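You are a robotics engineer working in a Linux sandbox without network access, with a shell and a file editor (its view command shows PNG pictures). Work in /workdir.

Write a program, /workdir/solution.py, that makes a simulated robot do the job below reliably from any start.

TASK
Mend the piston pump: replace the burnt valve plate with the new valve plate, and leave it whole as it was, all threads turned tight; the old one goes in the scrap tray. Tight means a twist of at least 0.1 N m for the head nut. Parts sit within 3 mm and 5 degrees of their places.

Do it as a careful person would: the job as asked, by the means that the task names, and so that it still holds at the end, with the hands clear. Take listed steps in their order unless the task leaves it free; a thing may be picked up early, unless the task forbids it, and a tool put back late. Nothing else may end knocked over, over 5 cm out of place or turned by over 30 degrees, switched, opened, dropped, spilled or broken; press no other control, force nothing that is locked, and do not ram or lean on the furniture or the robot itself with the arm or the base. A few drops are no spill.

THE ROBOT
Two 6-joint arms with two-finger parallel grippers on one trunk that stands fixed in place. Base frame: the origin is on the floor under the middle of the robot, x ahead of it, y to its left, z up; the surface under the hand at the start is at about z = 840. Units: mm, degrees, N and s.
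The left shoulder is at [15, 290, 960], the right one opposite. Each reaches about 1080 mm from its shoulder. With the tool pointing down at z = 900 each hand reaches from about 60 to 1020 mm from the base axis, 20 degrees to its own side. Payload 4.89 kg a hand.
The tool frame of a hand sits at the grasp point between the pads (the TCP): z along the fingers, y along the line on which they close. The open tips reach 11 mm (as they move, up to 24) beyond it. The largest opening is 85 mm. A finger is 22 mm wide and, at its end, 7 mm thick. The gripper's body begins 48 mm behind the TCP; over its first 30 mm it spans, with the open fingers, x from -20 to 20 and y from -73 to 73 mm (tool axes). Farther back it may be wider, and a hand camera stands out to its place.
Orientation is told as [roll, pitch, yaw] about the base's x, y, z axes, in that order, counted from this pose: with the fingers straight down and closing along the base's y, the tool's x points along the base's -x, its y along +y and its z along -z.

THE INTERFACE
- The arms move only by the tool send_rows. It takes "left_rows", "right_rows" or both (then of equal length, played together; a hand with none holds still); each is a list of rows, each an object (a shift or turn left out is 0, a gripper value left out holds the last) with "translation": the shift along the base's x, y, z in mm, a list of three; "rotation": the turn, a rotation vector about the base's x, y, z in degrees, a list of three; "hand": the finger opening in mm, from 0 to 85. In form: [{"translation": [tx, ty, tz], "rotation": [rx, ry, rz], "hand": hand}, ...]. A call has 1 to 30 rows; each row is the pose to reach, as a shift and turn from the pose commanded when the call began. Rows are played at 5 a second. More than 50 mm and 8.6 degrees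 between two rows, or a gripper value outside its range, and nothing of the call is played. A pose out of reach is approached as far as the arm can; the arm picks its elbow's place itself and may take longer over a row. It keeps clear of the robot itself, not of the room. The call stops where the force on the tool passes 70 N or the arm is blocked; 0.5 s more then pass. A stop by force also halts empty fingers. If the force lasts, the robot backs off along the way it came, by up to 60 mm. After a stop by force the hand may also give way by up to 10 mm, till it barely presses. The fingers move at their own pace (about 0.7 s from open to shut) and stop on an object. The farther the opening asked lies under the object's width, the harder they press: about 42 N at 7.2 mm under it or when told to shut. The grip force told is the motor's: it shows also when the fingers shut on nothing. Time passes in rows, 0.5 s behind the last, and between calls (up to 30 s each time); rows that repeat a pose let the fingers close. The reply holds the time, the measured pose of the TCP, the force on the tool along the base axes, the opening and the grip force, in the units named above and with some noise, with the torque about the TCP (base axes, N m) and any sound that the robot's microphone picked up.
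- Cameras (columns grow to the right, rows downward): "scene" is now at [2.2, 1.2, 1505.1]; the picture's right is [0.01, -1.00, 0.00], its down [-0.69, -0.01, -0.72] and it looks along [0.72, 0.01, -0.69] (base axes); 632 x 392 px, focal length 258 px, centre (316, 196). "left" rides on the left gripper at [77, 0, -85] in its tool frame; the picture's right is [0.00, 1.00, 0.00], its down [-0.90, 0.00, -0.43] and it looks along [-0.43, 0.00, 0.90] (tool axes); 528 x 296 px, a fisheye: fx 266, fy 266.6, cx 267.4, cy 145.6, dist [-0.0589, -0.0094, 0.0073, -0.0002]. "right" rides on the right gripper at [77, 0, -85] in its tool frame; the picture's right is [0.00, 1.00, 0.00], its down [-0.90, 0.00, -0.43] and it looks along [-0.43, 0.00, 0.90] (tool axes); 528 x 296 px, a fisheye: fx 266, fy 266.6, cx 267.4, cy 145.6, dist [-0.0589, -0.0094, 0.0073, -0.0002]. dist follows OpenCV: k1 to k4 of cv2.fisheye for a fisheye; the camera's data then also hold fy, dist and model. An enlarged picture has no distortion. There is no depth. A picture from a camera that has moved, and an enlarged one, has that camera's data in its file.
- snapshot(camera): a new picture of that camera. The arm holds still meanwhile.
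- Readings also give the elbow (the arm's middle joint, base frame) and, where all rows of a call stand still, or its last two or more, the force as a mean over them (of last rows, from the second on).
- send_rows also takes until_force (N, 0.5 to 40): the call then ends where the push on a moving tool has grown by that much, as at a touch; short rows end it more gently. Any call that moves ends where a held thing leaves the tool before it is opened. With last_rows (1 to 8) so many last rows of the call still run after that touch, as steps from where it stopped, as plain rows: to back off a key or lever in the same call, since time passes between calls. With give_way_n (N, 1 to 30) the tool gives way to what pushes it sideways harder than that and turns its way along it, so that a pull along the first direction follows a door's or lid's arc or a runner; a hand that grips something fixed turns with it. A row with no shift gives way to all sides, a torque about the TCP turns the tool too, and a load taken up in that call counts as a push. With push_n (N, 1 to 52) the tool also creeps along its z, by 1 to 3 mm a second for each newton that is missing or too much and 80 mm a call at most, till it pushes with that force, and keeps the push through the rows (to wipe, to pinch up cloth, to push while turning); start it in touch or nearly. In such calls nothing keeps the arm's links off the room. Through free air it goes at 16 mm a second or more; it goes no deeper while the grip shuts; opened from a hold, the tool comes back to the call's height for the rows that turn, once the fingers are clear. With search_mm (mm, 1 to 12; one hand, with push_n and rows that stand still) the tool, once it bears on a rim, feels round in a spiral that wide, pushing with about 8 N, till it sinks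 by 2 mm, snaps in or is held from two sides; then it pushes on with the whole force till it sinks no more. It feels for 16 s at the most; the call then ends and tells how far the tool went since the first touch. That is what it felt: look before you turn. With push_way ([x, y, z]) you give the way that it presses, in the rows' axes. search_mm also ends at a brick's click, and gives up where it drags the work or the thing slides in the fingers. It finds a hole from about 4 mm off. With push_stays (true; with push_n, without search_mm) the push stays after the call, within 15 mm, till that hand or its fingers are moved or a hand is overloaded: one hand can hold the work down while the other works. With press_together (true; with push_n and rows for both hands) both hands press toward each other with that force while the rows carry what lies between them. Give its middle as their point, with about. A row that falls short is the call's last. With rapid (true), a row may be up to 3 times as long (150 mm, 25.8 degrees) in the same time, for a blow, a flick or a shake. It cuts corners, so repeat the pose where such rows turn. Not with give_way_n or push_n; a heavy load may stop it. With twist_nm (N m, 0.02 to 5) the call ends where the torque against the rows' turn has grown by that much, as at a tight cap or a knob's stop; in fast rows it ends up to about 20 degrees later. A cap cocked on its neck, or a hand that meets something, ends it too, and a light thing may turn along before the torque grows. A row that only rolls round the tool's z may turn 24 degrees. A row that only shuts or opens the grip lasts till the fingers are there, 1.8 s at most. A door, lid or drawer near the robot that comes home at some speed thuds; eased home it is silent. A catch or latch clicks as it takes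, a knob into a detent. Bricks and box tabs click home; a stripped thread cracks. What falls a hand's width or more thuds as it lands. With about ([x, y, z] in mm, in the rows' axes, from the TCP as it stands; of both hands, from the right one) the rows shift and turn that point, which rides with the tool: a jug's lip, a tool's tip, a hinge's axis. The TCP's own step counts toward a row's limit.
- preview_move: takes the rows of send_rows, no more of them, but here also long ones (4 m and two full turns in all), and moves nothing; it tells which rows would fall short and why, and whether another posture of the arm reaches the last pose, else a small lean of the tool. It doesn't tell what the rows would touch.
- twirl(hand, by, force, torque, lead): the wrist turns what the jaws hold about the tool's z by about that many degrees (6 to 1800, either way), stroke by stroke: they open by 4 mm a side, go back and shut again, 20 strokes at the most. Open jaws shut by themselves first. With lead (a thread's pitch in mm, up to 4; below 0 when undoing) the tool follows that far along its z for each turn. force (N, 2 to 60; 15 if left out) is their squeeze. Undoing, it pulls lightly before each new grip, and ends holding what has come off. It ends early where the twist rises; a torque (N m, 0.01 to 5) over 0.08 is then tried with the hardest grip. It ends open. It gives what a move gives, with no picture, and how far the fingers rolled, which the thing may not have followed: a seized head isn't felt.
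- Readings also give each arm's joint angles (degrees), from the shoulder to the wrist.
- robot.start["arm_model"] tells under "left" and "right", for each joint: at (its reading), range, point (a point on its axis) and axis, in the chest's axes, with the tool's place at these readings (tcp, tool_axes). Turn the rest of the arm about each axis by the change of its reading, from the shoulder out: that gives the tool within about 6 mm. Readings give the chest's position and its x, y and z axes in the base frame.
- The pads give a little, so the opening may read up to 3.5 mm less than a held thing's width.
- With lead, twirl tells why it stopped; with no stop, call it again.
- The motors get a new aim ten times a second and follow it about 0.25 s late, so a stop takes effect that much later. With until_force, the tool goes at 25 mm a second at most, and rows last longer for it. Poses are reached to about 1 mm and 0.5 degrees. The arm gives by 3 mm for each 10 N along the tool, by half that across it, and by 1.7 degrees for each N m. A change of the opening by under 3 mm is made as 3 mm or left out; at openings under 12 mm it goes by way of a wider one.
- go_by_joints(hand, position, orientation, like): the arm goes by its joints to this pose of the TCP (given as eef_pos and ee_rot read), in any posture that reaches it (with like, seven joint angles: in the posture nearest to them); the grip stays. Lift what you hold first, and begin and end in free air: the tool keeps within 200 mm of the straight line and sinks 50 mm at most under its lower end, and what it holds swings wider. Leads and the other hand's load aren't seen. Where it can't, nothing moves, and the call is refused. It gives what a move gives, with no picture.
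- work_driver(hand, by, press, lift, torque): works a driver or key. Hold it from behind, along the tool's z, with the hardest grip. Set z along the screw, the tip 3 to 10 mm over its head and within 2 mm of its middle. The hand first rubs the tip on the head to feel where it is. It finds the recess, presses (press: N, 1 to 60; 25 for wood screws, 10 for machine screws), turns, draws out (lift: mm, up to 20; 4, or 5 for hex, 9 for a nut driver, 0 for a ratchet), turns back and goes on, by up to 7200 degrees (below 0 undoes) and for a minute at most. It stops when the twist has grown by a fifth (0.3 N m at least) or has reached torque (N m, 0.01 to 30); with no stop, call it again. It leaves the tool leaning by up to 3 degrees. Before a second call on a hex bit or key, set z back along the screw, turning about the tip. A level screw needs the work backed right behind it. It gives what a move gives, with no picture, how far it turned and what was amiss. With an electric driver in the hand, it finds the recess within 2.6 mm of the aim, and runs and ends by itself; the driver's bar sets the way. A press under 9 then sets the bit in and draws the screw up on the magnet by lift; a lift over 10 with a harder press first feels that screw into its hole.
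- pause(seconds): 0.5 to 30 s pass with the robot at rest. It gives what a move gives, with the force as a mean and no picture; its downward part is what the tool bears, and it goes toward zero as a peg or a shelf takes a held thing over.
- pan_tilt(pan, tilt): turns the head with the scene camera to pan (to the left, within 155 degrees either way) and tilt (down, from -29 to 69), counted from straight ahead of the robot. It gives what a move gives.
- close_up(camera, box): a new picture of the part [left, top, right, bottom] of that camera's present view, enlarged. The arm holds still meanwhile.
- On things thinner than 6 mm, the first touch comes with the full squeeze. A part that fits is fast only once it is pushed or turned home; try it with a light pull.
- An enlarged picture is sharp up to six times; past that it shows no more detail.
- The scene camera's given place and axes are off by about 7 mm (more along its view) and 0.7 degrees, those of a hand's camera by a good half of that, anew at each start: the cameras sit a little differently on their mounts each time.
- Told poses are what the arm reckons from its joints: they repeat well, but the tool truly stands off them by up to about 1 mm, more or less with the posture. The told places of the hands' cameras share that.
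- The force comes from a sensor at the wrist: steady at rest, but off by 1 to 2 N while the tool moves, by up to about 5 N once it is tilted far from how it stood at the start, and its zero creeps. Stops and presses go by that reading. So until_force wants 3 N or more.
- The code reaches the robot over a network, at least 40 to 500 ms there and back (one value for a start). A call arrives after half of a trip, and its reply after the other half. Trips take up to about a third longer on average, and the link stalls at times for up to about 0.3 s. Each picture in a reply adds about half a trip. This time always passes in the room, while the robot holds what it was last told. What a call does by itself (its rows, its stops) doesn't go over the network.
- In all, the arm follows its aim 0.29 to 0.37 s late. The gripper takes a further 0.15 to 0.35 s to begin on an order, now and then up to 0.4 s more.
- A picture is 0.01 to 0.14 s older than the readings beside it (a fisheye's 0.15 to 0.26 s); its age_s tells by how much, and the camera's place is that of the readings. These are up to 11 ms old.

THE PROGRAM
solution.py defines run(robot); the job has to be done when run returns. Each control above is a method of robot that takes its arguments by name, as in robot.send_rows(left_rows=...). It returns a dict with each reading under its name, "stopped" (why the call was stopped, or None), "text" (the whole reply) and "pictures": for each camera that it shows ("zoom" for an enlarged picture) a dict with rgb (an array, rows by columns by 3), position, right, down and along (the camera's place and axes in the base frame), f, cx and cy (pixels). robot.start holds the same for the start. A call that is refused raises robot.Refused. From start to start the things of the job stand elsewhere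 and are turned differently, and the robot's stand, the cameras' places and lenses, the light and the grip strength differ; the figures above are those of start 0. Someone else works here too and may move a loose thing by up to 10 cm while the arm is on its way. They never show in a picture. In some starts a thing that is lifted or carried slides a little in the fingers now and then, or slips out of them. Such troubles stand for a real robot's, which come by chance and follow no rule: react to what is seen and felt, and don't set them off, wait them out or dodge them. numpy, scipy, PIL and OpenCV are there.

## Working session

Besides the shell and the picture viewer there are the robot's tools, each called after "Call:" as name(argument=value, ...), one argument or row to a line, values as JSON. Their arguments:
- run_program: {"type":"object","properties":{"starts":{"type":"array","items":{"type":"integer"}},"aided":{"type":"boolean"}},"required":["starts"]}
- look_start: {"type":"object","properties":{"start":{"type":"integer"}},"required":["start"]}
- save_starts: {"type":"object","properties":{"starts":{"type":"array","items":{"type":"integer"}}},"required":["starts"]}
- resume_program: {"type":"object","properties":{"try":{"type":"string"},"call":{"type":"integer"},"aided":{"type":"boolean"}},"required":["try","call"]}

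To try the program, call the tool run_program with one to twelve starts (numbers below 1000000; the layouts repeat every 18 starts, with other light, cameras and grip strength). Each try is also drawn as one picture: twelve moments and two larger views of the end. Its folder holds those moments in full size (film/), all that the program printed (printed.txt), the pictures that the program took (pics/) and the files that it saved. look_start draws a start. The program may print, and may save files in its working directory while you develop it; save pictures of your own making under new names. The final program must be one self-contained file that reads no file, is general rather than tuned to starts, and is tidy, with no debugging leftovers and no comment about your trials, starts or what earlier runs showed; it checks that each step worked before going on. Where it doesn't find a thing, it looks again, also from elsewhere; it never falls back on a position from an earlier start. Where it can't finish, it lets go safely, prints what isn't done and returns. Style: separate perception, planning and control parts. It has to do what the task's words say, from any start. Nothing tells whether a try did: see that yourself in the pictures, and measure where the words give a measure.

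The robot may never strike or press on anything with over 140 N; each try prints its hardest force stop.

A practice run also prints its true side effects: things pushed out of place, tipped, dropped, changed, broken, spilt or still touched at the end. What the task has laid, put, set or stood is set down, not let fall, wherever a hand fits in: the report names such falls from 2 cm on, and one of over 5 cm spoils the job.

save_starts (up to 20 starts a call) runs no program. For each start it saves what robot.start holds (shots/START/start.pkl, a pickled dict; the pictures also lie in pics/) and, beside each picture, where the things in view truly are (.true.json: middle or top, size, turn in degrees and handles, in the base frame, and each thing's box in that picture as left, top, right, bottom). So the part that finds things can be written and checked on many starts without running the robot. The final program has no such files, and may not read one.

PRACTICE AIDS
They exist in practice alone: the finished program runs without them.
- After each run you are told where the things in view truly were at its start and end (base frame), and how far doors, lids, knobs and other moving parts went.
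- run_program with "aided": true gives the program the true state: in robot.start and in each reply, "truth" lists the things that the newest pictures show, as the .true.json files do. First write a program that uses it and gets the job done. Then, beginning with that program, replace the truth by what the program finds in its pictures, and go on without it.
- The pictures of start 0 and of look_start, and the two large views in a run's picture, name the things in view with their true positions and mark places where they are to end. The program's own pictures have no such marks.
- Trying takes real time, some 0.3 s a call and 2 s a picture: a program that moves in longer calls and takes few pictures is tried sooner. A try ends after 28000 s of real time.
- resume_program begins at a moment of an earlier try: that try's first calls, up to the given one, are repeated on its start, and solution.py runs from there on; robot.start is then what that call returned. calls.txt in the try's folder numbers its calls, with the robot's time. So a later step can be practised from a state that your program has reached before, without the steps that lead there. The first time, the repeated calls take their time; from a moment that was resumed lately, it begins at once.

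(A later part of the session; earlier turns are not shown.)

Call:
run_program(
  starts=[559,553,552,367,365,554],
  aided=true,
)

```text
start 559: the program ran to its end; ended at 365 s after 135 calls; force stops 0; side effects: none; picture: runs/055_start559/film.png
truly, at the start (base frame, mm): valve plate middle [892.0, 67.0, 857.0], turned 78.0 degrees; pad head middle [725.0, 0.0, 1000.0], turned 180.0 degrees; head nut middle [697.0, -34.0, 1015.0], turned 180.0 degrees; head nut middle [753.0, -34.0, 1015.0], turned 180.0 degrees; head nut middle [759.0, 28.0, 1015.0], turned 180.0 degrees; head nut middle [691.0, 28.0, 1015.0], turned 180.0 degrees; burnt valve plate middle [725.0, 0.0, 983.0], turned 180.0 degrees; scrap top [542.0, 75.0, 846.0], turned 180.0 degrees; vice jaw middle [260.0, 10.0, 910.0], slid to 0.0 (shut 0.0, open 80.0)
truly, at the end (base frame, mm): valve plate middle [892.0, 67.0, 857.0], turned 78.0 degrees; pad head middle [725.0, 0.0, 1000.0], turned 180.0 degrees; head nut middle [295.0, -434.0, 847.0], turned 136.0 degrees; head nut middle [753.0, -34.0, 1015.0], turned 180.0 degrees; head nut middle [385.0, -370.0, 849.0], turned -82.0 degrees; head nut middle [691.0, 28.0, 1015.0], turned 180.0 degrees; burnt valve plate middle [725.0, 0.0, 983.0], turned 180.0 degrees; scrap top [542.0, 75.0, 846.0], turned 180.0 degrees; left carton flap middle [613.0, -775.0, 1081.0], turned to 100.0 degrees (shut 0.0, open 190.0)
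truly, parts that move: vice jaw slides from 0 (shut) to 80 (open) mm: 0 at the start, 0 to 0 on the way, 0 at the end; left carton flap turns from 0 (shut) to 190 (open) degrees: 100 at the start, 100 to 100 on the way, 100 at the end; spare ring pliers grip turns from 0 (shut) to 9 (open) degrees: -0 at the start, -0 to -0 on the way, -0 at the end; vice screw bar turns from 0 (shut) to 200 (open) degrees: 0 at the start, 0 to 0 on the way, 0 at the end
Looking for the head nut: dev drop.
Looking for the head nut: stopped in row 5 (left hand): the held thing left the tool; the commanded pose is now the measured one.
Trying again: the hand fell short of its pose.
Looking for the head nut: dev drop.
Stopped: the head nut not found

start 553: the program ran to its end; ended at 137 s after 53 calls; force stops 0; side effects: none; picture: runs/055_start553/film.png
truly, at the start (base frame, mm): valve plate middle [989.0, 527.0, 857.0], turned -106.0 degrees; pad head middle [795.0, 230.0, 1000.0], turned -135.0 degrees; head nut middle [799.0, 186.0, 1015.0], turned -135.0 degrees; head nut middle [839.0, 226.0, 1015.0], turned -135.0 degrees; head nut middle [799.0, 274.0, 1015.0], turned -135.0 degrees; head nut middle [752.0, 226.0, 1015.0], turned -135.0 degrees; burnt valve plate middle [795.0, 230.0, 983.0], turned -135.0 degrees; scrap top [613.0, 154.0, 846.0], turned -135.0 degrees; vice jaw middle [459.0, -92.0, 910.0], slid to 0.0 (shut 0.0, open 80.0); vice screw bar middle [407.0, -145.0, 886.0], turned to 0.0 degrees (shut 0.0, open 200.0)
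truly, at the end (base frame, mm): valve plate middle [989.0, 527.0, 857.0], turned -106.0 degrees; pad head middle [795.0, 230.0, 1000.0], turned -135.0 degrees; head nut middle [799.0, 186.0, 1015.0], turned -135.0 degrees; head nut middle [839.0, 226.0, 1015.0], turned -135.0 degrees; head nut middle [800.0, 171.0, 859.0], turned 32.0 degrees; head nut middle [752.0, 226.0, 1015.0], turned -135.0 degrees; burnt valve plate middle [795.0, 230.0, 983.0], turned -135.0 degrees; scrap top [613.0, 154.0, 846.0], turned -135.0 degrees
truly, parts that move: vice jaw slides from 0 (shut) to 80 (open) mm: 0 at the start, 0 to 0 on the way, 0 at the end; vice screw bar turns from 0 (shut) to 200 (open) degrees: 0 at the start, 0 to 0 on the way, 0 at the end; spare ring pliers grip turns from 0 (shut) to 9 (open) degrees: -0 at the start, -0 to -0 on the way, -0 at the end
Looking for the head nut: dev drop.
Trying again: the head nut is out of reach.
Trying again: the head nut is out of reach.
Stopped: the head nut is out of reach

start 552: the program ran to its end; ended at 298 s after 150 calls; force stops 0; side effects: none; picture: runs/055_start552/film.png
truly, at the start (base frame, mm): valve plate middle [985.0, -28.0, 857.0], turned -62.0 degrees; pad head middle [725.0, -100.0, 1000.0], turned 180.0 degrees; head nut middle [697.0, -134.0, 1015.0], turned 180.0 degrees; head nut middle [753.0, -134.0, 1015.0], turned 180.0 degrees; head nut middle [759.0, -72.0, 1015.0], turned 180.0 degrees; head nut middle [691.0, -72.0, 1015.0], turned 180.0 degrees; burnt valve plate middle [725.0, -100.0, 983.0], turned 180.0 degrees; scrap top [542.0, -25.0, 846.0], turned 180.0 degrees; vice jaw middle [260.0, -90.0, 910.0], slid to 0.0 (shut 0.0, open 80.0)
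truly, at the end (base frame, mm): valve plate middle [985.0, -28.0, 857.0], turned -62.0 degrees; pad head middle [725.0, -100.0, 1000.0], turned 180.0 degrees; head nut middle [697.0, -134.0, 1015.0], turned 180.0 degrees; head nut middle [753.0, -134.0, 1015.0], turned 180.0 degrees; head nut middle [416.0, -404.0, 848.0], turned -6.0 degrees; head nut middle [691.0, -72.0, 1015.0], turned 180.0 degrees; burnt valve plate middle [725.0, -100.0, 983.0], turned 180.0 degrees; scrap top [542.0, -25.0, 846.0], turned 180.0 degrees
truly, parts that move: vice jaw slides from 0 (shut) to 80 (open) mm: 0 at the start, 0 to 0 on the way, 0 at the end; spare ring pliers grip turns from 0 (shut) to 9 (open) degrees: -0 at the start, -0 to -0 on the way, -0 at the end; vice screw bar turns from 0 (shut) to 200 (open) degrees: 0 at the start, 0 to 0 on the way, 0 at the end
Looking for the head nut: dev drop.
Looking for the head nut: stopped in row 22 (right hand): the held thing left the tool; the commanded pose is now the measured one.
Trying again: the head nut could not be picked up.
Stopped: the head nut could not be picked up

start 367: the program ran to its end; ended at 475 s after 160 calls; force stops 0; side effects: none; picture: runs/055_start367/film.png
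truly, at the start (base frame, mm): valve plate middle [900.0, -37.0, 857.0], turned -90.0 degrees; pad head middle [725.0, -100.0, 1000.0], turned 180.0 degrees; head nut middle [697.0, -134.0, 1015.0], turned -180.0 degrees; head nut middle [753.0, -134.0, 1015.0], turned -180.0 degrees; head nut middle [759.0, -72.0, 1015.0], turned -180.0 degrees; head nut middle [691.0, -72.0, 1015.0], turned -180.0 degrees; burnt valve plate middle [725.0, -100.0, 983.0], turned -180.0 degrees; scrap top [542.0, -25.0, 846.0], turned 180.0 degrees; vice jaw middle [260.0, -90.0, 910.0], slid to 0.0 (shut 0.0, open 80.0); scrap tray middle [542.0, -25.0, 856.0], turned 180.0 degrees; vice screw bar middle [185.0, -90.0, 886.0], turned to 0.0 degrees (shut 0.0, open 200.0)
truly, at the end (base frame, mm): valve plate middle [900.0, -37.0, 857.0], turned -90.0 degrees; pad head middle [725.0, -100.0, 1000.0], turned -180.0 degrees; head nut middle [395.0, -455.0, 849.0], turned 75.0 degrees; head nut middle [753.0, -134.0, 1015.0], turned -180.0 degrees; head nut middle [456.0, -436.0, 849.0], turned 135.0 degrees; head nut middle [629.0, -19.0, 849.0], turned -43.0 degrees; burnt valve plate middle [725.0, -100.0, 983.0], turned 180.0 degrees; scrap top [542.0, -24.0, 846.0], turned -179.0 degrees
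truly, parts that move: vice jaw slides from 0 (shut) to 80 (open) mm: 0 at the start, 0 to 0 on the way, 0 at the end; vice screw bar turns from 0 (shut) to 200 (open) degrees: 0 at the start, 0 to 0 on the way, 0 at the end; spare ring pliers grip turns from 0 (shut) to 9 (open) degrees: -0 at the start, -0 to -0 on the way, -0 at the end
Looking for the head nut: dev drop.
Looking for the head nut: dev drop.
Looking for the head nut: dev drop.
Stopped: the head nut not found

start 365: the program ran to its end; ended at 654 s after 229 calls; force stops 0; side effects: none; picture: runs/055_start365/film.png
truly, at the start (base frame, mm): valve plate middle [903.0, -64.0, 857.0], turned -22.0 degrees; pad head middle [725.0, -100.0, 1000.0], turned 180.0 degrees; head nut middle [697.0, -134.0, 1015.0], turned 180.0 degrees; head nut middle [753.0, -134.0, 1015.0], turned 180.0 degrees; head nut middle [759.0, -72.0, 1015.0], turned 180.0 degrees; head nut middle [691.0, -72.0, 1015.0], turned 180.0 degrees; burnt valve plate middle [725.0, -100.0, 983.0], turned 180.0 degrees; scrap top [542.0, -25.0, 846.0], turned 180.0 degrees; vice jaw middle [260.0, -90.0, 910.0], slid to 0.0 (shut 0.0, open 80.0)
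truly, at the end (base frame, mm): valve plate middle [903.0, -64.0, 857.0], turned -22.0 degrees; pad head middle [725.0, -100.0, 1000.0], turned 180.0 degrees; head nut middle [445.0, -210.0, 849.0], turned -105.0 degrees; head nut middle [753.0, -134.0, 1015.0], turned 180.0 degrees; head nut middle [481.0, -400.0, 849.0], turned -105.0 degrees; head nut middle [699.0, -57.0, 860.0], turned -49.0 degrees; burnt valve plate middle [725.0, -100.0, 983.0], turned 180.0 degrees; scrap top [542.0, -25.0, 846.0], turned 180.0 degrees
truly, parts that move: vice jaw slides from 0 (shut) to 80 (open) mm: 0 at the start, 0 to 0 on the way, 0 at the end; spare ring pliers grip turns from 0 (shut) to 9 (open) degrees: -0 at the start, -0 to -0 on the way, -0 at the end; vice screw bar turns from 0 (shut) to 200 (open) degrees: 0 at the start, 0 to 0 on the way, 0 at the end
Looking for the head nut: dev drop.
Looking for the head nut: dev drop.
Looking for the head nut: dev drop.
Stopped: the head nut not found

start 554: the program ran to its end; ended at 389 s after 142 calls; force stops 3, the hardest at 116 N; side effects: none; picture: runs/055_start554/film.png
truly, at the start (base frame, mm): valve plate middle [888.0, 60.0, 857.0], turned -161.0 degrees; pad head middle [725.0, 0.0, 1000.0], turned 180.0 degrees; head nut middle [697.0, -34.0, 1015.0], turned 180.0 degrees; head nut middle [753.0, -34.0, 1015.0], turned 180.0 degrees; head nut middle [759.0, 28.0, 1015.0], turned 180.0 degrees; head nut middle [691.0, 28.0, 1015.0], turned 180.0 degrees; burnt valve plate middle [725.0, 0.0, 983.0], turned 180.0 degrees; scrap top [542.0, 75.0, 846.0], turned 180.0 degrees; vice jaw middle [260.0, 10.0, 910.0], slid to 0.0 (shut 0.0, open 80.0); vice screw bar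 middle [185.0, 10.0, 886.0], turned to 0.0 degrees (shut 0.0, open 200.0)
truly, at the end (base frame, mm): valve plate middle [888.0, 60.0, 857.0], turned -161.0 degrees; pad head middle [725.0, 0.0, 1000.0], turned 180.0 degrees; head nut middle [705.0, -40.0, 859.0], turned 68.0 degrees; head nut middle [753.0, -34.0, 1015.0], turned 180.0 degrees; head nut middle [415.0, -326.0, 849.0], turned 158.0 degrees; head nut middle [691.0, 28.0, 1015.0], turned 180.0 degrees; burnt valve plate middle [725.0, 0.0, 983.0], turned 180.0 degrees; scrap top [542.0, 76.0, 846.0], turned -179.0 degrees; left carton flap middle [613.0, -775.0, 1081.0], turned to 100.0 degrees (shut 0.0, open 190.0)
truly, parts that move: vice jaw slides from 0 (shut) to 80 (open) mm: 0 at the start, 0 to 0 on the way, 0 at the end; vice screw bar turns from 0 (shut) to 200 (open) degrees: 0 at the start, 0 to 0 on the way, 0 at the end; left carton flap turns from 0 (shut) to 190 (open) degrees: 100 at the start, 100 to 100 on the way, 100 at the end; spare ring pliers grip turns from 0 (shut) to 9 (open) degrees: -0 at the start, -0 to -0 on the way, -0 at the end
Looking for the head nut: dev drop.
Looking for the head nut: dev drop.
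Trying again: stopped in row 4 (right hand): the force on the tool passed its limit at 116 N (the readings are from after the stop); the commanded pose is now t
Trying again: stopped in row 4 (right hand): the force on the tool passed its limit at 91 N (the readings are from after the stop); the commanded pose is now th
Stopped: stopped in row 4 (right hand): the force on the tool passed its limit at 88 N (the readings are from after the stop); the commanded pose is now the mea
```

```bash
cd /workdir && ls && ls runs | tail -20 && wc -l src/*.py && cat dev/build.sh && cat dev/tip.py dev/log.py
```

```text
__pycache__
dev
pics
runs
shots
solution.py
src
start0
053_start1837
053_start364
054_start550
054_start551
054_start552
054_start553
054_start554
054_start555
054_start556
054_start557
054_start558
054_start559
054_start560
054_start562
055_start365
055_start367
055_start552
055_start553
055_start554
055_start559
  152 src/a_model.py
  372 src/b_perception.py
  268 src/c_planning.py
  137 src/d_control.py
  669 src/e_job.py
 1598 total
#!/bin/bash
# build.sh [extra files...]
cd /workdir; cat src/a_model.py src/b_perception.py src/c_planning.py src/d_control.py src/e_job.py "$@" > solution.py; python3 -m py_compile solution.py && wc -l solution.py
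def run(robot):
    """dev: let each nut fall on its side once, then go on as the program would"""
    rng=np.random.default_rng(int(abs(robot.start['left_eef_pos'][0])*10))
    robot=_Log(robot);job=Job(robot);park=job.park;done=[]
    def tip(part,briefly=False):
        if briefly or part in done: return park(part,briefly)
        done.append(part);arm,site=job.active,job.site
        for _ in range(5000):
            xy=site.xy+turned(rng.uniform((-300,-260),(150,60)),site.angle)
            if not (job.layout.chart.sample(job.layout.room,xy[None])[0]>20 or in_square(xy,*job.tray,80)): continue
            if min(distance(xy,p.xy)-p.kind.radius for p in job.parts)<45: continue
            yaw=arm.reach.azimuth(xy)+rng.choice([-1,1])*rng.uniform(50,130)
            w=grip_pose(NUT,pose(xy,site.travel_height()+30,0),yaw,65)
            B=np.vstack([hand_balls(w),arm.reach.balls(w)])
            if arm.reach.reaches(w) and site.leaflet_clearance(np.array([[*xy,900,20]]))>0 and site.leaflet_clearance(B)>10 and cylinder_clearance(B,site.xy,62,1032)>20 and (B[:,2]-B[:,3]).min()>975: break
        job.go(w);print('DROP',np.round(w));held=job.held;job.held=None
        arm.fingers(40);robot.pause(seconds=0.5)
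        arm.move(arm.reach.drawn_in(pose(xy,site.travel_height()+30,yaw)))
        raise Lost('dev drop')
    job.park=tip
    try:
        for what,how in job.steps()[:8]:
            print('==',what);how();_truth(robot,'nut')
        print('The pump test is done')
    except (Trouble,robot.Refused) as e: print('Stopped: %s'%e)
    job.withdraw()
# ---- dev logging ----
import time as _time, builtins as _b
def print(*a):
    with open('log.txt', 'a') as f: _b.print(*a, file=f)
    if str(a[0]).startswith(('Look', 'Try', 'Stopped', 'The pump', 'While')): _b.print(str(a[0])[:160])
class _Log:
    def __init__(s, r): s._r = r; s.start = r.start; s.Refused = r.Refused; s.n = 0; s.truth = r.start.get('truth'); s.t0 = _time.time()
    def __getattr__(s, name):
        f = getattr(s._r, name)
        def call(**kw):
            import sys
            fr = sys._getframe(1); who = []
            while fr:
                if fr.f_code.co_name not in ('_send', 'send', 'play', '<genexpr>', 'glide', 'run', '_run', '<module>', '_run_code', '_run_module_as_main'): who.append(fr.f_code.co_name)
                fr = fr.f_back
            r = f(**kw); s.n += 1
            if r.get('truth'): s.truth = r['truth']
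            w = '<'.join(who[:3])
            if name == 'send_rows':
                k = 'left' if 'left_rows' in kw else 'right'
                st = (r['stopped'] or '')
                st = 'TWIST' if 'torque grew' in st else 'TOUCH' if 'changed by as much' in st else st[:200]
                ex = {a: b for a, b in r.items() if not a.startswith(('left', 'right', 'chest', 'head', 'pictures', 'stopped')) and a not in ('t', 'text', 'truth')}
                print(s.n, r['t'], k[0], w, len(kw[k + '_rows']), r[k + '_eef_pos'], r[k + '_ee_rot'], 'F', r[k + '_ft_force'], 'Tz', r[k + '_torque'][2], 'w', r[k + '_width'], round(r[k + '_grip_force']), st, ex or '', 'real', round(_time.time() - s.t0))
            else:
                print(s.n, name, w, kw, 'real', round(_time.time() - s.t0))
            return r
        return call
def _truth(robot, *names):
    for t in robot.truth or []:
        if any(n in t['name'] for n in names): print('      T', [v for k, v in t.items() if k not in ('box', 'size')])
def _spy(name):
    f = globals()[name]
    def g(*a, **k):
        t = _time.time(); r = f(*a, **k)
        def sh(v):
            if isinstance(v, (tuple, list)): return [sh(x) for x in v]
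            return np.round(v, 2).tolist() if isinstance(v, (np.ndarray, float)) else 'K%d' % v.tipped if isinstance(v, Kind) else v
        print('   ', name, [sh(x) for x in a[1:] if isinstance(x, (np.ndarray, float, int))], '->', sh(r), '%.1fs' % (_time.time() - t)); return r
    globals()[name] = g
for _n in ('find_pump', 'find_tray', 'measure_disc', 'measure_fallen', 'calibrate', 'measure_nut', 'find_nuts'): _spy(_n)
```

```bash
cd /workdir && cat src/e_job.py
```

```text
# ======================================================================================
# The job
# ======================================================================================

TRIES = 4
LAYING_TURNS = np.array([0, -45, 45, -90, 90, -135, 135])       # a leaning hand may turn so far to find room
TURN_HOLD = 37.0        # TCP over a seated nut's foot: any lower, the turning fingers meet the head's block
TURN_OPENING = 19.0
SHIFTS = (0, 1.5, -1.5, 3, -3, 4.5, -4.5)       # how far a held part may have slid across the fingers ...
SAG = 18.0                                      # ... and toward their tips
STROKE = 300.0          # a whole number of flats
FREE_TURNS = 5.85       # a nut runs freely for this many turns before it seats
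TIGHT = 0.185           # twist to tighten to ...
TIGHT_ENOUGH = 0.13     # ... and the least that will do where the fingers cannot pass on that much


class Job:
    def __init__(self, robot):
        self.robot = robot
        self.arms = [Arm(robot, side) for side in ("left", "right")]
        self.arm = None         # works on the pump
        self.active = None      # is out over the bench
        self.site = self.layout = self.tray = None
        self.held = None
        self.tilt = 0.0         # of the hand against the held part
        self.blocked = []       # places at which a part could not be laid down
        self.nuts = [Part("head nut", NUT) for _ in STUD_ANGLES]
        self.head, self.baffle = Part("head", HEAD), Part("oil baffle", BAFFLE)
        self.burnt, self.new = Part("burnt valve plate", PLATE), Part("new valve plate", PLATE)
        self.parts = [*self.nuts, self.head, self.baffle, self.burnt, self.new]

    # ---- getting about ---------------------------------------------------------------

    def rest(self, arm):
        """Draw an arm up and back to its own side."""
        xy = arm.reach.shoulder[:2] + [300, -60 * arm.reach.inward]
        if self.active is arm:
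            self.back_out(arm)
            arm.travel(pose(xy, 1290, arm.reach.azimuth(xy)), self.site.travel_height() + 40)
            self.active = None
        else:
            arm.move(pose(xy, 1290, arm.aim[3]))

    def ready_arms(self):
        """The arms whose cameras are calibrated."""
        return [arm for arm in self.arms if arm.fix is not NO_FIX]

    def use(self, arm):
        if self.active not in (None, arm):
            self.rest(self.active)
        self.active = arm
        return arm

    def back_out(self, arm, hold=TIP):
        """Rise to travel height, drawing in as far as the arm's reach makes needful."""
        if arm.aim[2] < self.site.travel_height(hold) - 1:
            arm.move(arm.reach.drawn_in(at_height(arm.aim, self.site.travel_height(hold))))

    def go(self, target, opening=None):
        """Take the active hand, with what it holds, over everything to a pose."""
        hold = self.held.kind.hold if self.held else TIP
        self.active.travel(target, self.site.travel_height(hold), opening)

    def view_pose(self, xy, z, yaw, beyond=25.0):
        """A pose from which the active hand's camera looks down on a place."""
        reach = self.active.reach
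        poses = [pose(xy + ahead * heading(yaw), z, reach.yaw_like(xy, yaw)) for ahead in np.arange(beyond, -90, -15)]
        return next(filter(reach.reaches, poses), None)

    # ---- finding things --------------------------------------------------------------

    def survey(self):
        """Find pump and tray with the head camera, and choose the arm that works on the pump."""
        for arm in self.arms:
            self.rest(arm)
        for pan in (0, 20, -20, 45, -45, 75, -75):
            self.robot.pan_tilt(pan=pan, tilt=50)
            view = View(self.robot.snapshot(camera="scene")["pictures"]["scene"])
            seen = find_pump(view)
            tray = None if seen is None else find_tray(view, seen, 350)
            if tray is not None:
                break
        else:
            raise Trouble("pump and scrap tray not found")
        # The leaflet stands right of the pump, so the left arm is better where both reach.
        self.arm = min(self.arms, key=lambda arm: distance(arm.reach.shoulder, seen) + 20 * arm.reach.inward)
        self.site = Site(seen, 0.0, BENCH)
        self.measure_pump()
        self.tray = tray[0] + self.site.xy - seen, tray[1]
        self.layout = Layout(view, seen, self.site, self.tray)
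        for part, home in zip(self.parts, self.site.studs() + [self.site.xy] * 4):
            part.home = home
            self.note_mounted(part)

    def seat(self, part):
        return pose(part.home, self.site.bench + part.kind.seat, self.site.angle)

    def note_mounted(self, part):
        part.place, part.on_pump, part.askew = self.seat(part), True, False

    def find_new_plate(self):
        self.new.on_pump = False
        if not self.search(self.new, self.site.xy, 400, beyond=70):
            raise Trouble("the new valve plate not found")

    def head_view(self, yaw, within, aside=0.0):
        """A picture of the head on the pump and the head's pose in it, or None."""
        site, arm = self.site, self.active
        foot = site.bench + HEAD_SEAT
        where = self.view_pose(site.xy + aside * heading(yaw + 90), foot + 108 + within / 2, yaw)
        if where is None:
            return None
        self.go(where, OPEN)
        view = arm.close_up(site.xy, foot + 34, HEAD.radius + within)
        place = view and measure_disc(view, HEAD, pose(site.xy, foot, 0), within, slack=2.5)
        return None if place is None else (view.picture, place)

    def measure_pump(self):
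        """Calibrate the camera on the head, which gives the pump's place; then feel its height."""
        site, arm = self.site, self.use(self.arm)
        azimuth = arm.reach.azimuth(site.xy)
        first = next(filter(None, (self.head_view(azimuth + turn, 55) for turn in (0, -60, 60, -120))), None)
        if first is None:
            raise Trouble("the pump's head not found")
        site.xy = first[1][:2]
        views = []
        for turns in ((-135, -45, -45, 45, 135, 135), (90, 90, 0, -90), (-160, -20, 20, 160)):
            views += filter(None, (self.head_view(azimuth + turn, 18, 40 * (-1) ** index)
                                   for index, turn in enumerate(turns)))
            if len(views) >= 5:
                arm.fix, place, error = calibrate(*zip(*views), site.bench + HEAD_SEAT)
                if error < 1.2:
                    break
        else:
            raise Trouble("the pump's head could not be measured")
        site.xy, site.angle = place[:2], wrap(place[3])
        site.bench = self.feel_head() - NUT_SEAT
        arm.fix, place, _ = calibrate(*zip(*views), site.bench + HEAD_SEAT)
        site.xy, site.angle = place[:2], wrap(place[3])

    def feel_head(self):
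        """Height of the head's top face, felt with the shut fingers between two nuts."""
        site, arm = self.site, self.arm
        yaw = arm.reach.yaw_like(site.xy, site.angle, 180)
        face = pose(site.xy - 36 * heading(yaw), site.bench + NUT_SEAT + TIP, yaw)
        self.go(at_height(face, site.travel_height()), 4)
        arm.move(shifted(face, z=30))
        if not (arm.feel(shifted(face, z=7), force=4) or arm.feel(shifted(face, z=-14), force=4, step=2)):
            raise Trouble("the head is not where it was seen")
        return arm.at[2] - TIP

    def ready_helper(self):
        """Calibrate the other arm's camera on the head. Where that fails, the arm is not used."""
        arm, site = self.use(next(arm for arm in self.arms if arm is not self.arm)), self.site
        for turn in (0, -30, 30):
            found = self.head_view(arm.reach.azimuth(site.xy) + turn, 18)
            if found:
                fix, _, error = calibrate([found[0]], [found[1]], site.bench + HEAD_SEAT, self.seat(self.head))
                if error < 0.6:
                    arm.fix = fix
                    return

    def measure(self, kind, guess, within, askew=False):
        """Posture and pose of a part near a guess, from a close look; None if it is not there."""
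        view = self.active.close_up(guess[:2], guess[2] + kind.height / 2, kind.radius + within + 8)
        return view and measure_part(view, kind, guess, within, askew)

    def may_lie(self, part, place):
        """Whether a loose part can have that pose: it must rest on something, and not be where another one is."""
        kind, site = part.kind, self.site
        on_pump = distance(place, site.xy) < PUMP_RADIUS + kind.radius / 2
        others = [other.kind.rim(other.place) for other in self.parts if other is not part]
        return (-6 < place[2] - site.bench < (PUMP_TOP if on_pump else HEAD.height) + 6
                and np.linalg.norm(others - kind.rim(place), axis=1).min() > max(12, kind.radius / 2))

    def guesses(self, part, view, near, within):
        """Poses at which a picture may show a part, the likeliest first."""
        bench, possible = self.site.bench, partial(self.may_lie, part)
        if part.kind not in NUTS:
            return find_fallen(view, part.kind, near, bench, within, possible)[:5]
        on_head = find_nuts(view, self.site.xy, bench + NUT_SEAT, HEAD.radius)
        spots = [pose(xy, bench + NUT_SEAT, 0) for xy in on_head]
        spots += [pose(xy, self.layout.level(xy), 0) for xy in find_nuts(view, near, bench, within)]
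        return list(filter(possible, spots))[:6]

    def search(self, part, near, within, beyond=-10):
        """Look for a loose part from above, from one side after the other. True if it is found."""
        arm, site = self.use(self.arm), self.site
        for turn in (0, 60, -60, 120, -120, 165):
            yaw = arm.reach.azimuth(near) + turn
            where = arm.reach.drawn_in(pose(near + beyond * heading(yaw), site.travel_height() + 10, yaw), 300)
            if not arm.reach.reaches(where):
                continue
            self.go(where, OPEN)
            for guess in self.guesses(part, arm.snapshot(), near, within):
                found = self.measure(part.kind, guess, 14, askew=True)
                if found and self.may_lie(part, found[1]):
                    part.kind, place = found
                    level = self.layout.level(place[:2])
                    part.askew = bool(part.kind.tipped) or np.hypot(*place[4:]) > 3.5 or abs(place[2] - level) > 5
                    part.place, part.on_pump = place if part.askew else pose(place, level, place[3]), False
                    return True
        return False

    def is_seated(self, part):
        """Look whether a part sits in its place on the pump. A nut may be at either end of its thread."""
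        seat, azimuth = self.seat(part), self.active.reach.azimuth(part.home)
        for turn in (0, 70):
            where = self.view_pose(part.home, self.site.travel_height(), azimuth + turn, beyond=10)
            if where is not None:
                self.go(where, OPEN)
                found = self.measure(part.kind, shifted(seat, z=3.5 * (part.kind in NUTS)), 6)
                if found and not found[0].tipped and distance(found[1], seat) < 4:
                    return True
        return False

    def find_again(self, part):
        """Look where a lost part has come to lie: in its seat, on the pump or on the bench."""
        site, below = self.site, self.active.at[:2]
        self.held = None
        site.top = PUMP_TOP + part.kind.height
        self.back_out(self.active)
        if distance(below, part.home) < 100 and self.is_seated(part):
            self.note_mounted(part)
        elif not self.search(part, below, 300) and not part.on_pump:
            raise Trouble(f"the {part.name} not found")
        site.top = max(PUMP_TOP, part.place[2] - site.bench + part.kind.height + 10 * part.askew)

    def look_at_tray(self, arm=None):
        """Note where the tray is now. It is viewed off to one side, where a held plate does not hide it."""
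        arm, site = self.use(arm or self.arm), self.site
        for side in site.angle + np.array([0, 0, 90, 180, 45, 135]):
            xy = self.tray[0] + 230 * heading(side)
            where = pose(xy, site.travel_height(PLATE.hold), arm.reach.yaw_like(xy, side + 90, 180))
            if arm.reach.reaches(where) and site.leaflet_clearance(hand_balls(where)) > 20:
                self.go(where)
                found = find_tray(arm.snapshot(), self.tray[0], 130)
                if found is not None:
                    self.tray = self.layout.tray = found[:2]
                    if found[2]:
                        return
        raise Trouble("the scrap tray not found")

    # ---- taking and laying down ------------------------------------------------------

    def clasp(self, part, rough=False):
        """Shut the fingers on a part. True if its width is right; if not, they open again."""
        arm = self.active
        arm.fingers(0)
        if arm.holds(part.kind) or rough and arm.width > part.kind.width:
            self.held, self.tilt, self.site.top = part, 0.0, PUMP_TOP
        else:
            arm.fingers(part.kind.opening)
        return self.held is part

    def release(self, opening):
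        """Open the fingers and draw them up off the part."""
        arm, kind = self.active, self.held.kind
        self.held = None
        arm.glide([(arm.aim, opening)] + line(arm.aim, shifted(arm.aim, z=kind.height + TIP - kind.hold + 12), 15))

    def best_approach(self, part, rough):
        """The arm and the way with which to take a loose part. Only a square grip may be lacking."""
        site = self.site
        things = [(other.xy, other.kind.radius, other.place[2] + other.kind.height)
                  for other in self.parts if other is not part and not other.on_pump]
        things += [(xy, NUT.radius, site.bench + NUT_SEAT + NUT.height) for xy in site.studs()]
        things += [(site.xy, 22, site.bench + PUMP_TOP), (self.tray[0], 0.6 * TRAY_SIDE, site.bench + TRAY_RIM)]
        options = []
        for arm in self.ready_arms() if rough or part.kind.tipped else [self.arm]:
            way = plan_approach(arm.reach, self.layout, part, things, rough)
            if way:
                options.append((way.merit + 4 * (arm is self.arm), arm, way))
        if rough and not options:
            raise Trouble(f"the {part.name} is out of reach")
        return max(options, key=lambda option: option[0], default=(0, None, None))[1:]

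    def pick(self, part, rough=False):
        """Take a loose part, after a close look at it, and lift it clear."""
        just_found = None
        for _ in range(2 * TRIES):
            from_above, just_found = just_found, None
            arm, way = self.best_approach(part, rough)
            if not rough and (way is None or part.askew):
                self.bring_near(part)
                continue
            self.use(arm)
            self.go(way.top, OPEN)
            arm.move(way.hover)
            kind, before = part.kind, part.place
< truncated lines 291-351 >
...0):
            return by.reach, grip_pose(part.kind, np.zeros(6), by.reach.yaw_like(xy, roll), lean)

        xy = self.site.xy
        if part.kind.tipped:
            return [(hold(arm, yaw + side - part.place[3], tilt / 2), hold(taker, side, TIPPED_TILT))
                    for taker in self.ready_arms() for side in taker.reach.azimuth(xy) + LAYING_TURNS]
        sides = yaw + LAYING_TURNS if tilt else [arm.reach.azimuth(xy)]
        return [(hold(arm, side, tilt), hold(self.arm, self.arm.reach.azimuth(xy))) for side in sides]

    def free_spot(self, part, ways, briefly=False):
        """A free place for a part and the hold for it. One that stays there keeps off the places and ways of others."""
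        taken, lanes = [(*self.tray[0], TRAY_SIDE / 2), *((*xy, 40) for xy in self.blocked)], []
        for other in (other for other in self.parts if other is not part):
            if not other.on_pump:
                taken.append((*other.xy, other.kind.radius + 15 if briefly else other.kind.room))
            if other.booked is not None and not briefly:
                taken += list(other.booked)
                lanes += [other.booked[0, :2]] if other.kind.radius > part.kind.radius else []
        spot = self.layout.spot(part.kind, ways, taken, lanes)
        if spot is None:
            raise Trouble(f"no room for the {part.name}")
        return spot

    def book_places(self, spare):
        """Keep a place free for each part; what is put back first lies nearest. True if all have one."""
        self.layout.spare = spare
        for part in self.parts:
            part.booked = None
        fetcher, way = self.best_approach(self.new, rough=True)
        grips = [(fetcher, self.new, way.grip[3], way.tilt)]
        grips += [(self.arm, part) for part in (self.head, self.baffle, *self.nuts[::-1])]
        try:
            for arm, part, *grip in grips:
                spot, hand = self.free_spot(part, self.ways_to_lay(arm, part, *grip))
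                part.booked = footprint(part.kind, hand) + [*spot, 0]
        except Trouble:
            return False
        return True

    def look_for_room(self, turn):
        """View the bench between robot and pump from above."""
        arm, site = self.use(self.arm), self.site
        yaw = arm.reach.azimuth(site.xy) + turn
        where = pose(site.xy - 360 * heading(yaw), site.travel_height() + 100, yaw)
        if arm.reach.reaches(where):
            self.go(where, OPEN)
            self.layout.add_view(arm.snapshot())

    def make_room(self):
        """See that there is room for all parts before anything is undone."""
        self.look_at_tray()
        turns = [0, 35, -35]
        while not any(map(self.book_places, SPARE_ROOM)):
            if not turns:
                raise Trouble("no room for the parts")
            self.look_for_room(turns.pop(0))

    def park(self, part, briefly=False):
        """Lay the held part on a free piece of the bench."""
        arm, yaw = self.active, self.active.aim[3]
        for _ in range(TRIES):
            spot, hand = self.free_spot(part, self.ways_to_lay(arm, part, yaw, self.tilt), briefly)
            if self.lay(part, hand, pose(spot, self.layout.level(spot), part.place[3] + hand[3] - yaw)):
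                return
            self.blocked.append(spot)
        raise Trouble(f"the {part.name} could not be laid down")

    def bring_near(self, part):
        """Fetch a part with any grip to where the working arm takes it squarely from above."""
        self.pick(part, rough=True)
        self.park(part, briefly=True)

    def pick_upright(self, part):
        """Take a loose part squarely. A nut that has tipped over is first stood up by a turn of the hand."""
        for _ in range(TRIES):
            self.pick(part)
            if not part.kind.tipped:
                return
            part.kind, self.tilt = NUT, RIGHTING_TILT
            self.park(part, briefly=True)
        raise Trouble(f"the {part.name} does not stand up")

    def lay_in_tray(self, part):
        arm = self.active
        for _ in range(TRIES):
            (_, hand), _ = self.ways_to_lay(arm, part, arm.aim[3], self.tilt)[0]
            if self.lay(part, hand, pose(self.tray[0], self.site.bench + TRAY_FLOOR, 0)):
                return
            self.look_at_tray(arm)
        raise Trouble(f"the {part.name} does not go into the tray")

    # ---- on and off the pump ---------------------------------------------------------

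    def seat_pose(self, part):
        site, kind = self.site, part.kind
        yaw = self.arm.reach.yaw_like(site.xy, site.angle + kind.grip_yaw, kind.grip_step)
        return pose(site.xy, site.bench + kind.seat + kind.hold, yaw)

    def lift_off(self, part):
        """Take head, baffle or plate off the pump."""
        arm, grip = self.use(self.arm), self.seat_pose(part)
        self.go(at_height(grip, self.site.travel_height()), part.kind.opening)
        if not (self.reach_down(part.kind, grip) and self.clasp(part)):
            raise Lost("it is not between the fingers")
        if arm.feel(at_height(arm.aim, self.site.bench + STUD_TOP + part.kind.hold + 3), force=25):
            raise Trouble(f"the {part.name} does not come off")
        part.on_pump = False

    def fit(self, part):
        """Put the held head, baffle or plate in its place on the pump, feeling for it to either side."""
        arm, site, kind = self.arm, self.site, part.kind
        seat = self.seat_pose(part)
        half_turns = round((arm.aim[3] + site.angle - part.place[3] - seat[3]) / 180)
        seat[3] = arm.reach.yaw_like(site.xy, seat[3] + 180 * half_turns)
        entry = at_height(seat, site.bench + (PIN_TOP if kind is BAFFLE else STUD_TOP) + kind.hold)
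        self.go(shifted(entry, z=18))
        for shift in SHIFTS:
            aside = shift * heading(seat[3])
            if shift:
                arm.move(at_height(arm.aim, max(entry[2], arm.aim[2]) + 5), step=5)
            above = at_height(shifted(entry, aside), arm.aim[2])
            touched = (arm.feel(above, shifted(entry, aside, -6), force=7, step=3)
                       or arm.set_down(shifted(seat, aside), 8, force=8))
            if touched and arm.at[2] < min(seat[2] + SAG, entry[2] - 4):
                self.note_mounted(part)
                self.release(kind.opening)
                return
        raise Trouble(f"the {part.name} does not go on")

    # ---- threads ---------------------------------------------------------------------

    def turn_pose(self, nut, turn):
        """The hand on a nut on its stud, rolled by `turn` from the middle of its range."""
        return pose(nut.xy, self.site.bench + NUT_SEAT + TURN_HOLD, self.arm.reach.azimuth(nut.xy) + turn)

    def check_nut(self):
        if not self.arm.holds(NUT):
            raise Trouble("the fingers have lost the nut")

    def undo(self, nut):
        """Unscrew a nut and lift it off its stud. A light pull after each stroke tells when it is free."""
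        arm = self.use(self.arm)
        start = self.turn_pose(nut, 155 - STROKE)
        end = shifted(start, z=PITCH * STROKE / 360, yaw=STROKE)
        pulled = shifted(end, z=3.5)
        first = shifted(start, yaw=wrap(nut.place[3] - start[3] - 15, 60) + 15)
        self.go(shifted(first, z=24), TURN_OPENING)
        unloaded = arm.push
        if arm.feel(first, force=6) or not self.clasp(nut):
            raise Lost("it is not between the fingers")
        rows = roll(arm.aim, end)
        for _ in range(14):
            arm.play(rows + [(pulled, None)])
            self.check_nut()
            nut.place[3] = end[3]
            if arm.push > unloaded - 3 and not arm.feel(shifted(pulled, z=7), force=5, step=3):
                nut.on_pump = False
                return
            rows = [(end, None), (end, TURN_OPENING), *roll(end, start), (start, 0), *roll(start, end)]
        raise Trouble("a head nut does not come off")

    def start_thread(self, nut):
        """Press the held nut lightly on its stud and turn it until a pull no longer lifts it."""
        arm, site = self.arm, self.site
        entry = pose(nut.home, site.bench + STUD_TOP + NUT.hold, arm.reach.azimuth(nut.home) + STROKE / 2)
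        self.go(shifted(entry, z=14))
        unloaded = arm.push
        for shift in SHIFTS[:5]:
            aside = shift * heading(entry[3])
            above = at_height(shifted(entry, aside), arm.aim[2])
            if not arm.feel(above, shifted(entry, aside, -8), force=4, step=3):
                raise Trouble("the nut misses its stud")
            pressed = shifted(arm.aim, z=-1.2)
            end = shifted(pressed, z=-PITCH * STROKE / 360, yaw=-STROKE)
            arm.play([(pressed, None), *roll(pressed, end), (shifted(end, z=4.5), None)])
            if arm.push < unloaded - 3:
                self.note_mounted(nut)
                nut.place[3] = end[3]
                arm.play([(shifted(end, z=1), None)])
                return
            arm.move(shifted(arm.aim, z=5), shifted(arm.aim, z=5, yaw=STROKE))
        raise Trouble("the nut does not take on its thread")

    def run_down(self, nut):
        """Turn a started nut down, stroke by stroke, until it is tight."""
        arm, turned_by = self.arm, STROKE
        top = shifted(self.turn_pose(nut, STROKE / 2), z=0.5)
        end = shifted(top, z=-PITCH * STROKE / 360, yaw=-STROKE)
        for _ in range(14):
            start = shifted(top, yaw=wrap(arm.aim[3] - top[3] + 20, 60) - 20)
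            arm.play([(arm.aim, TURN_OPENING), *roll(arm.aim, start), (start, None)])
            slack = arm.twist
            arm.fingers(0)
            self.check_nut()
            pace = 23.5 if turned_by + STROKE < 360 * FREE_TURNS else 6
            met = arm.play(roll(start, end, pace), twist_nm=0.06)
            turned_by += start[3] - arm.aim[3]
            nut.place[3] = arm.aim[3]
            twist = self.tighten(slack, end[3] - 12) if met else 0.0
            if twist > TIGHT_ENOUGH and turned_by > 360 * (FREE_TURNS - 1):
                print(f"A head nut is tight at {twist:.2f} N m.")
                return
        raise Trouble("a head nut does not get tight")

    def tighten(self, slack, limit):
        """Turn on in small steps until the twist is reached or the fingers yield.

        Returns the twist that the nut has borne at least twice.
        """
        arm, twists = self.arm, [0.0, 0.0]
        while len(twists) < 16 and arm.aim[3] > limit and arm.width < NUT.width + 1:
            arm.play([(shifted(arm.aim, yaw=-2.5), None)] * 3)
            twists.append(arm.twist - slack)
            if min(twists[-2:]) > TIGHT_ENOUGH and twists[-1] > TIGHT:
                break
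            if len(twists) > 6 and twists[-1] < 0.05:
                return 0.0
        return sorted(twists)[-2]

    def screw_on(self, nut):
        self.start_thread(nut)
        self.run_down(nut)
        self.release(TURN_OPENING)

    # ---- the whole -------------------------------------------------------------------

    def take(self, part):
        if not part.on_pump:
            self.pick_upright(part)
        elif part.kind is NUT:
            self.undo(part)
        else:
            self.lift_off(part)

    def let_go(self):
        """Leave a held part on the pump if it sits there, or else lay it on the bench."""
        part = self.held
        if part and part.on_pump:
            self.release(TURN_OPENING if part.kind is NUT else part.kind.opening)
        elif part:
            self.park(part, briefly=True)

    def carry(self, part, take, put):
        """Take a part and put it somewhere, starting over after a slip or a step that failed."""
        for tries_left in range(TRIES - 1, -1, -1):
            try:
                take(part)
                put(part)
                return
            except Lost as lost:
                print(f"Looking for the {part.name}: {lost}.")
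                self.find_again(part)
            except Trouble as trouble:
                if not tries_left:
                    raise
                print(f"Trying again: {trouble}.")
                self.let_go()
                self.back_out(self.active)
        raise Trouble(f"the {part.name} keeps getting lost")

    def scrap(self):
        """Put the burnt plate in the tray, unless and until it is seen to lie there."""
        plate = self.burnt
        for _ in range(TRIES):
            self.look_at_tray()
            if not (plate.on_pump or self.search(plate, plate.xy, 115)):
                raise Trouble(f"the {plate.name} not found")
            if in_square(plate.xy, *self.tray, TRAY_SIDE - 2 * PLATE.radius + 16):
                return
            self.carry(plate, self.take, self.lay_in_tray)
        raise Trouble(f"the {plate.name} does not lie in the tray")

    def inspect(self):
        """See that the burnt plate still lies in the tray and that the head sits in its place."""
        site = self.site
        self.scrap()
        views = (self.head_view(self.arm.reach.azimuth(site.xy) + turn, 18) for turn in (0, -60, 60))
        found = next(filter(None, views), None)
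        if found is None or distance(found[1], site.xy) > 3 or abs(wrap(found[1][3] - site.angle)) > 5:
            raise Trouble("the head is not in its place")

    def withdraw(self):
        """Let go of what is held and take the hand away from the bench."""
        for step in (self.let_go, lambda: self.held and self.lay_in_tray(self.held),
                     lambda: self.active and self.rest(self.active)):
            try:
                step()
            except (Trouble, self.robot.Refused) as trouble:
                print(f"While withdrawing: {trouble}.")

    def steps(self):
        """The job as a list of (what, how)."""
        def moves(verb, parts, put, take=self.take):
            return [(f"{verb} the {part.name}", partial(self.carry, part, take, put)) for part in parts]

        return [("find the pump", self.survey),
                ("find the new valve plate", self.find_new_plate),
                ("set up the second arm", self.ready_helper),
                ("find room for the parts", self.make_room),
                *moves("take off", [*self.nuts, self.head, self.baffle], self.park),
                ("scrap the burnt valve plate", self.scrap),
                *moves("fetch", [self.new], partial(self.park, briefly=True), partial(self.pick, rough=True)),
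                *moves("fit", [self.new, self.baffle, self.head], self.fit),
                *moves("screw on", self.nuts[::-1], self.screw_on),
                ("inspect the work", self.inspect)]


def run(robot):
    job = Job(robot)
    steps = job.steps()
    try:
        while steps:
            steps[0][1]()
            steps.pop(0)
        print("The pump is mended.")
    except (Trouble, robot.Refused) as trouble:
        print(f"Stopped: {trouble}. Not done: {'; '.join(what for what, _ in steps)}.")
    job.withdraw()
```

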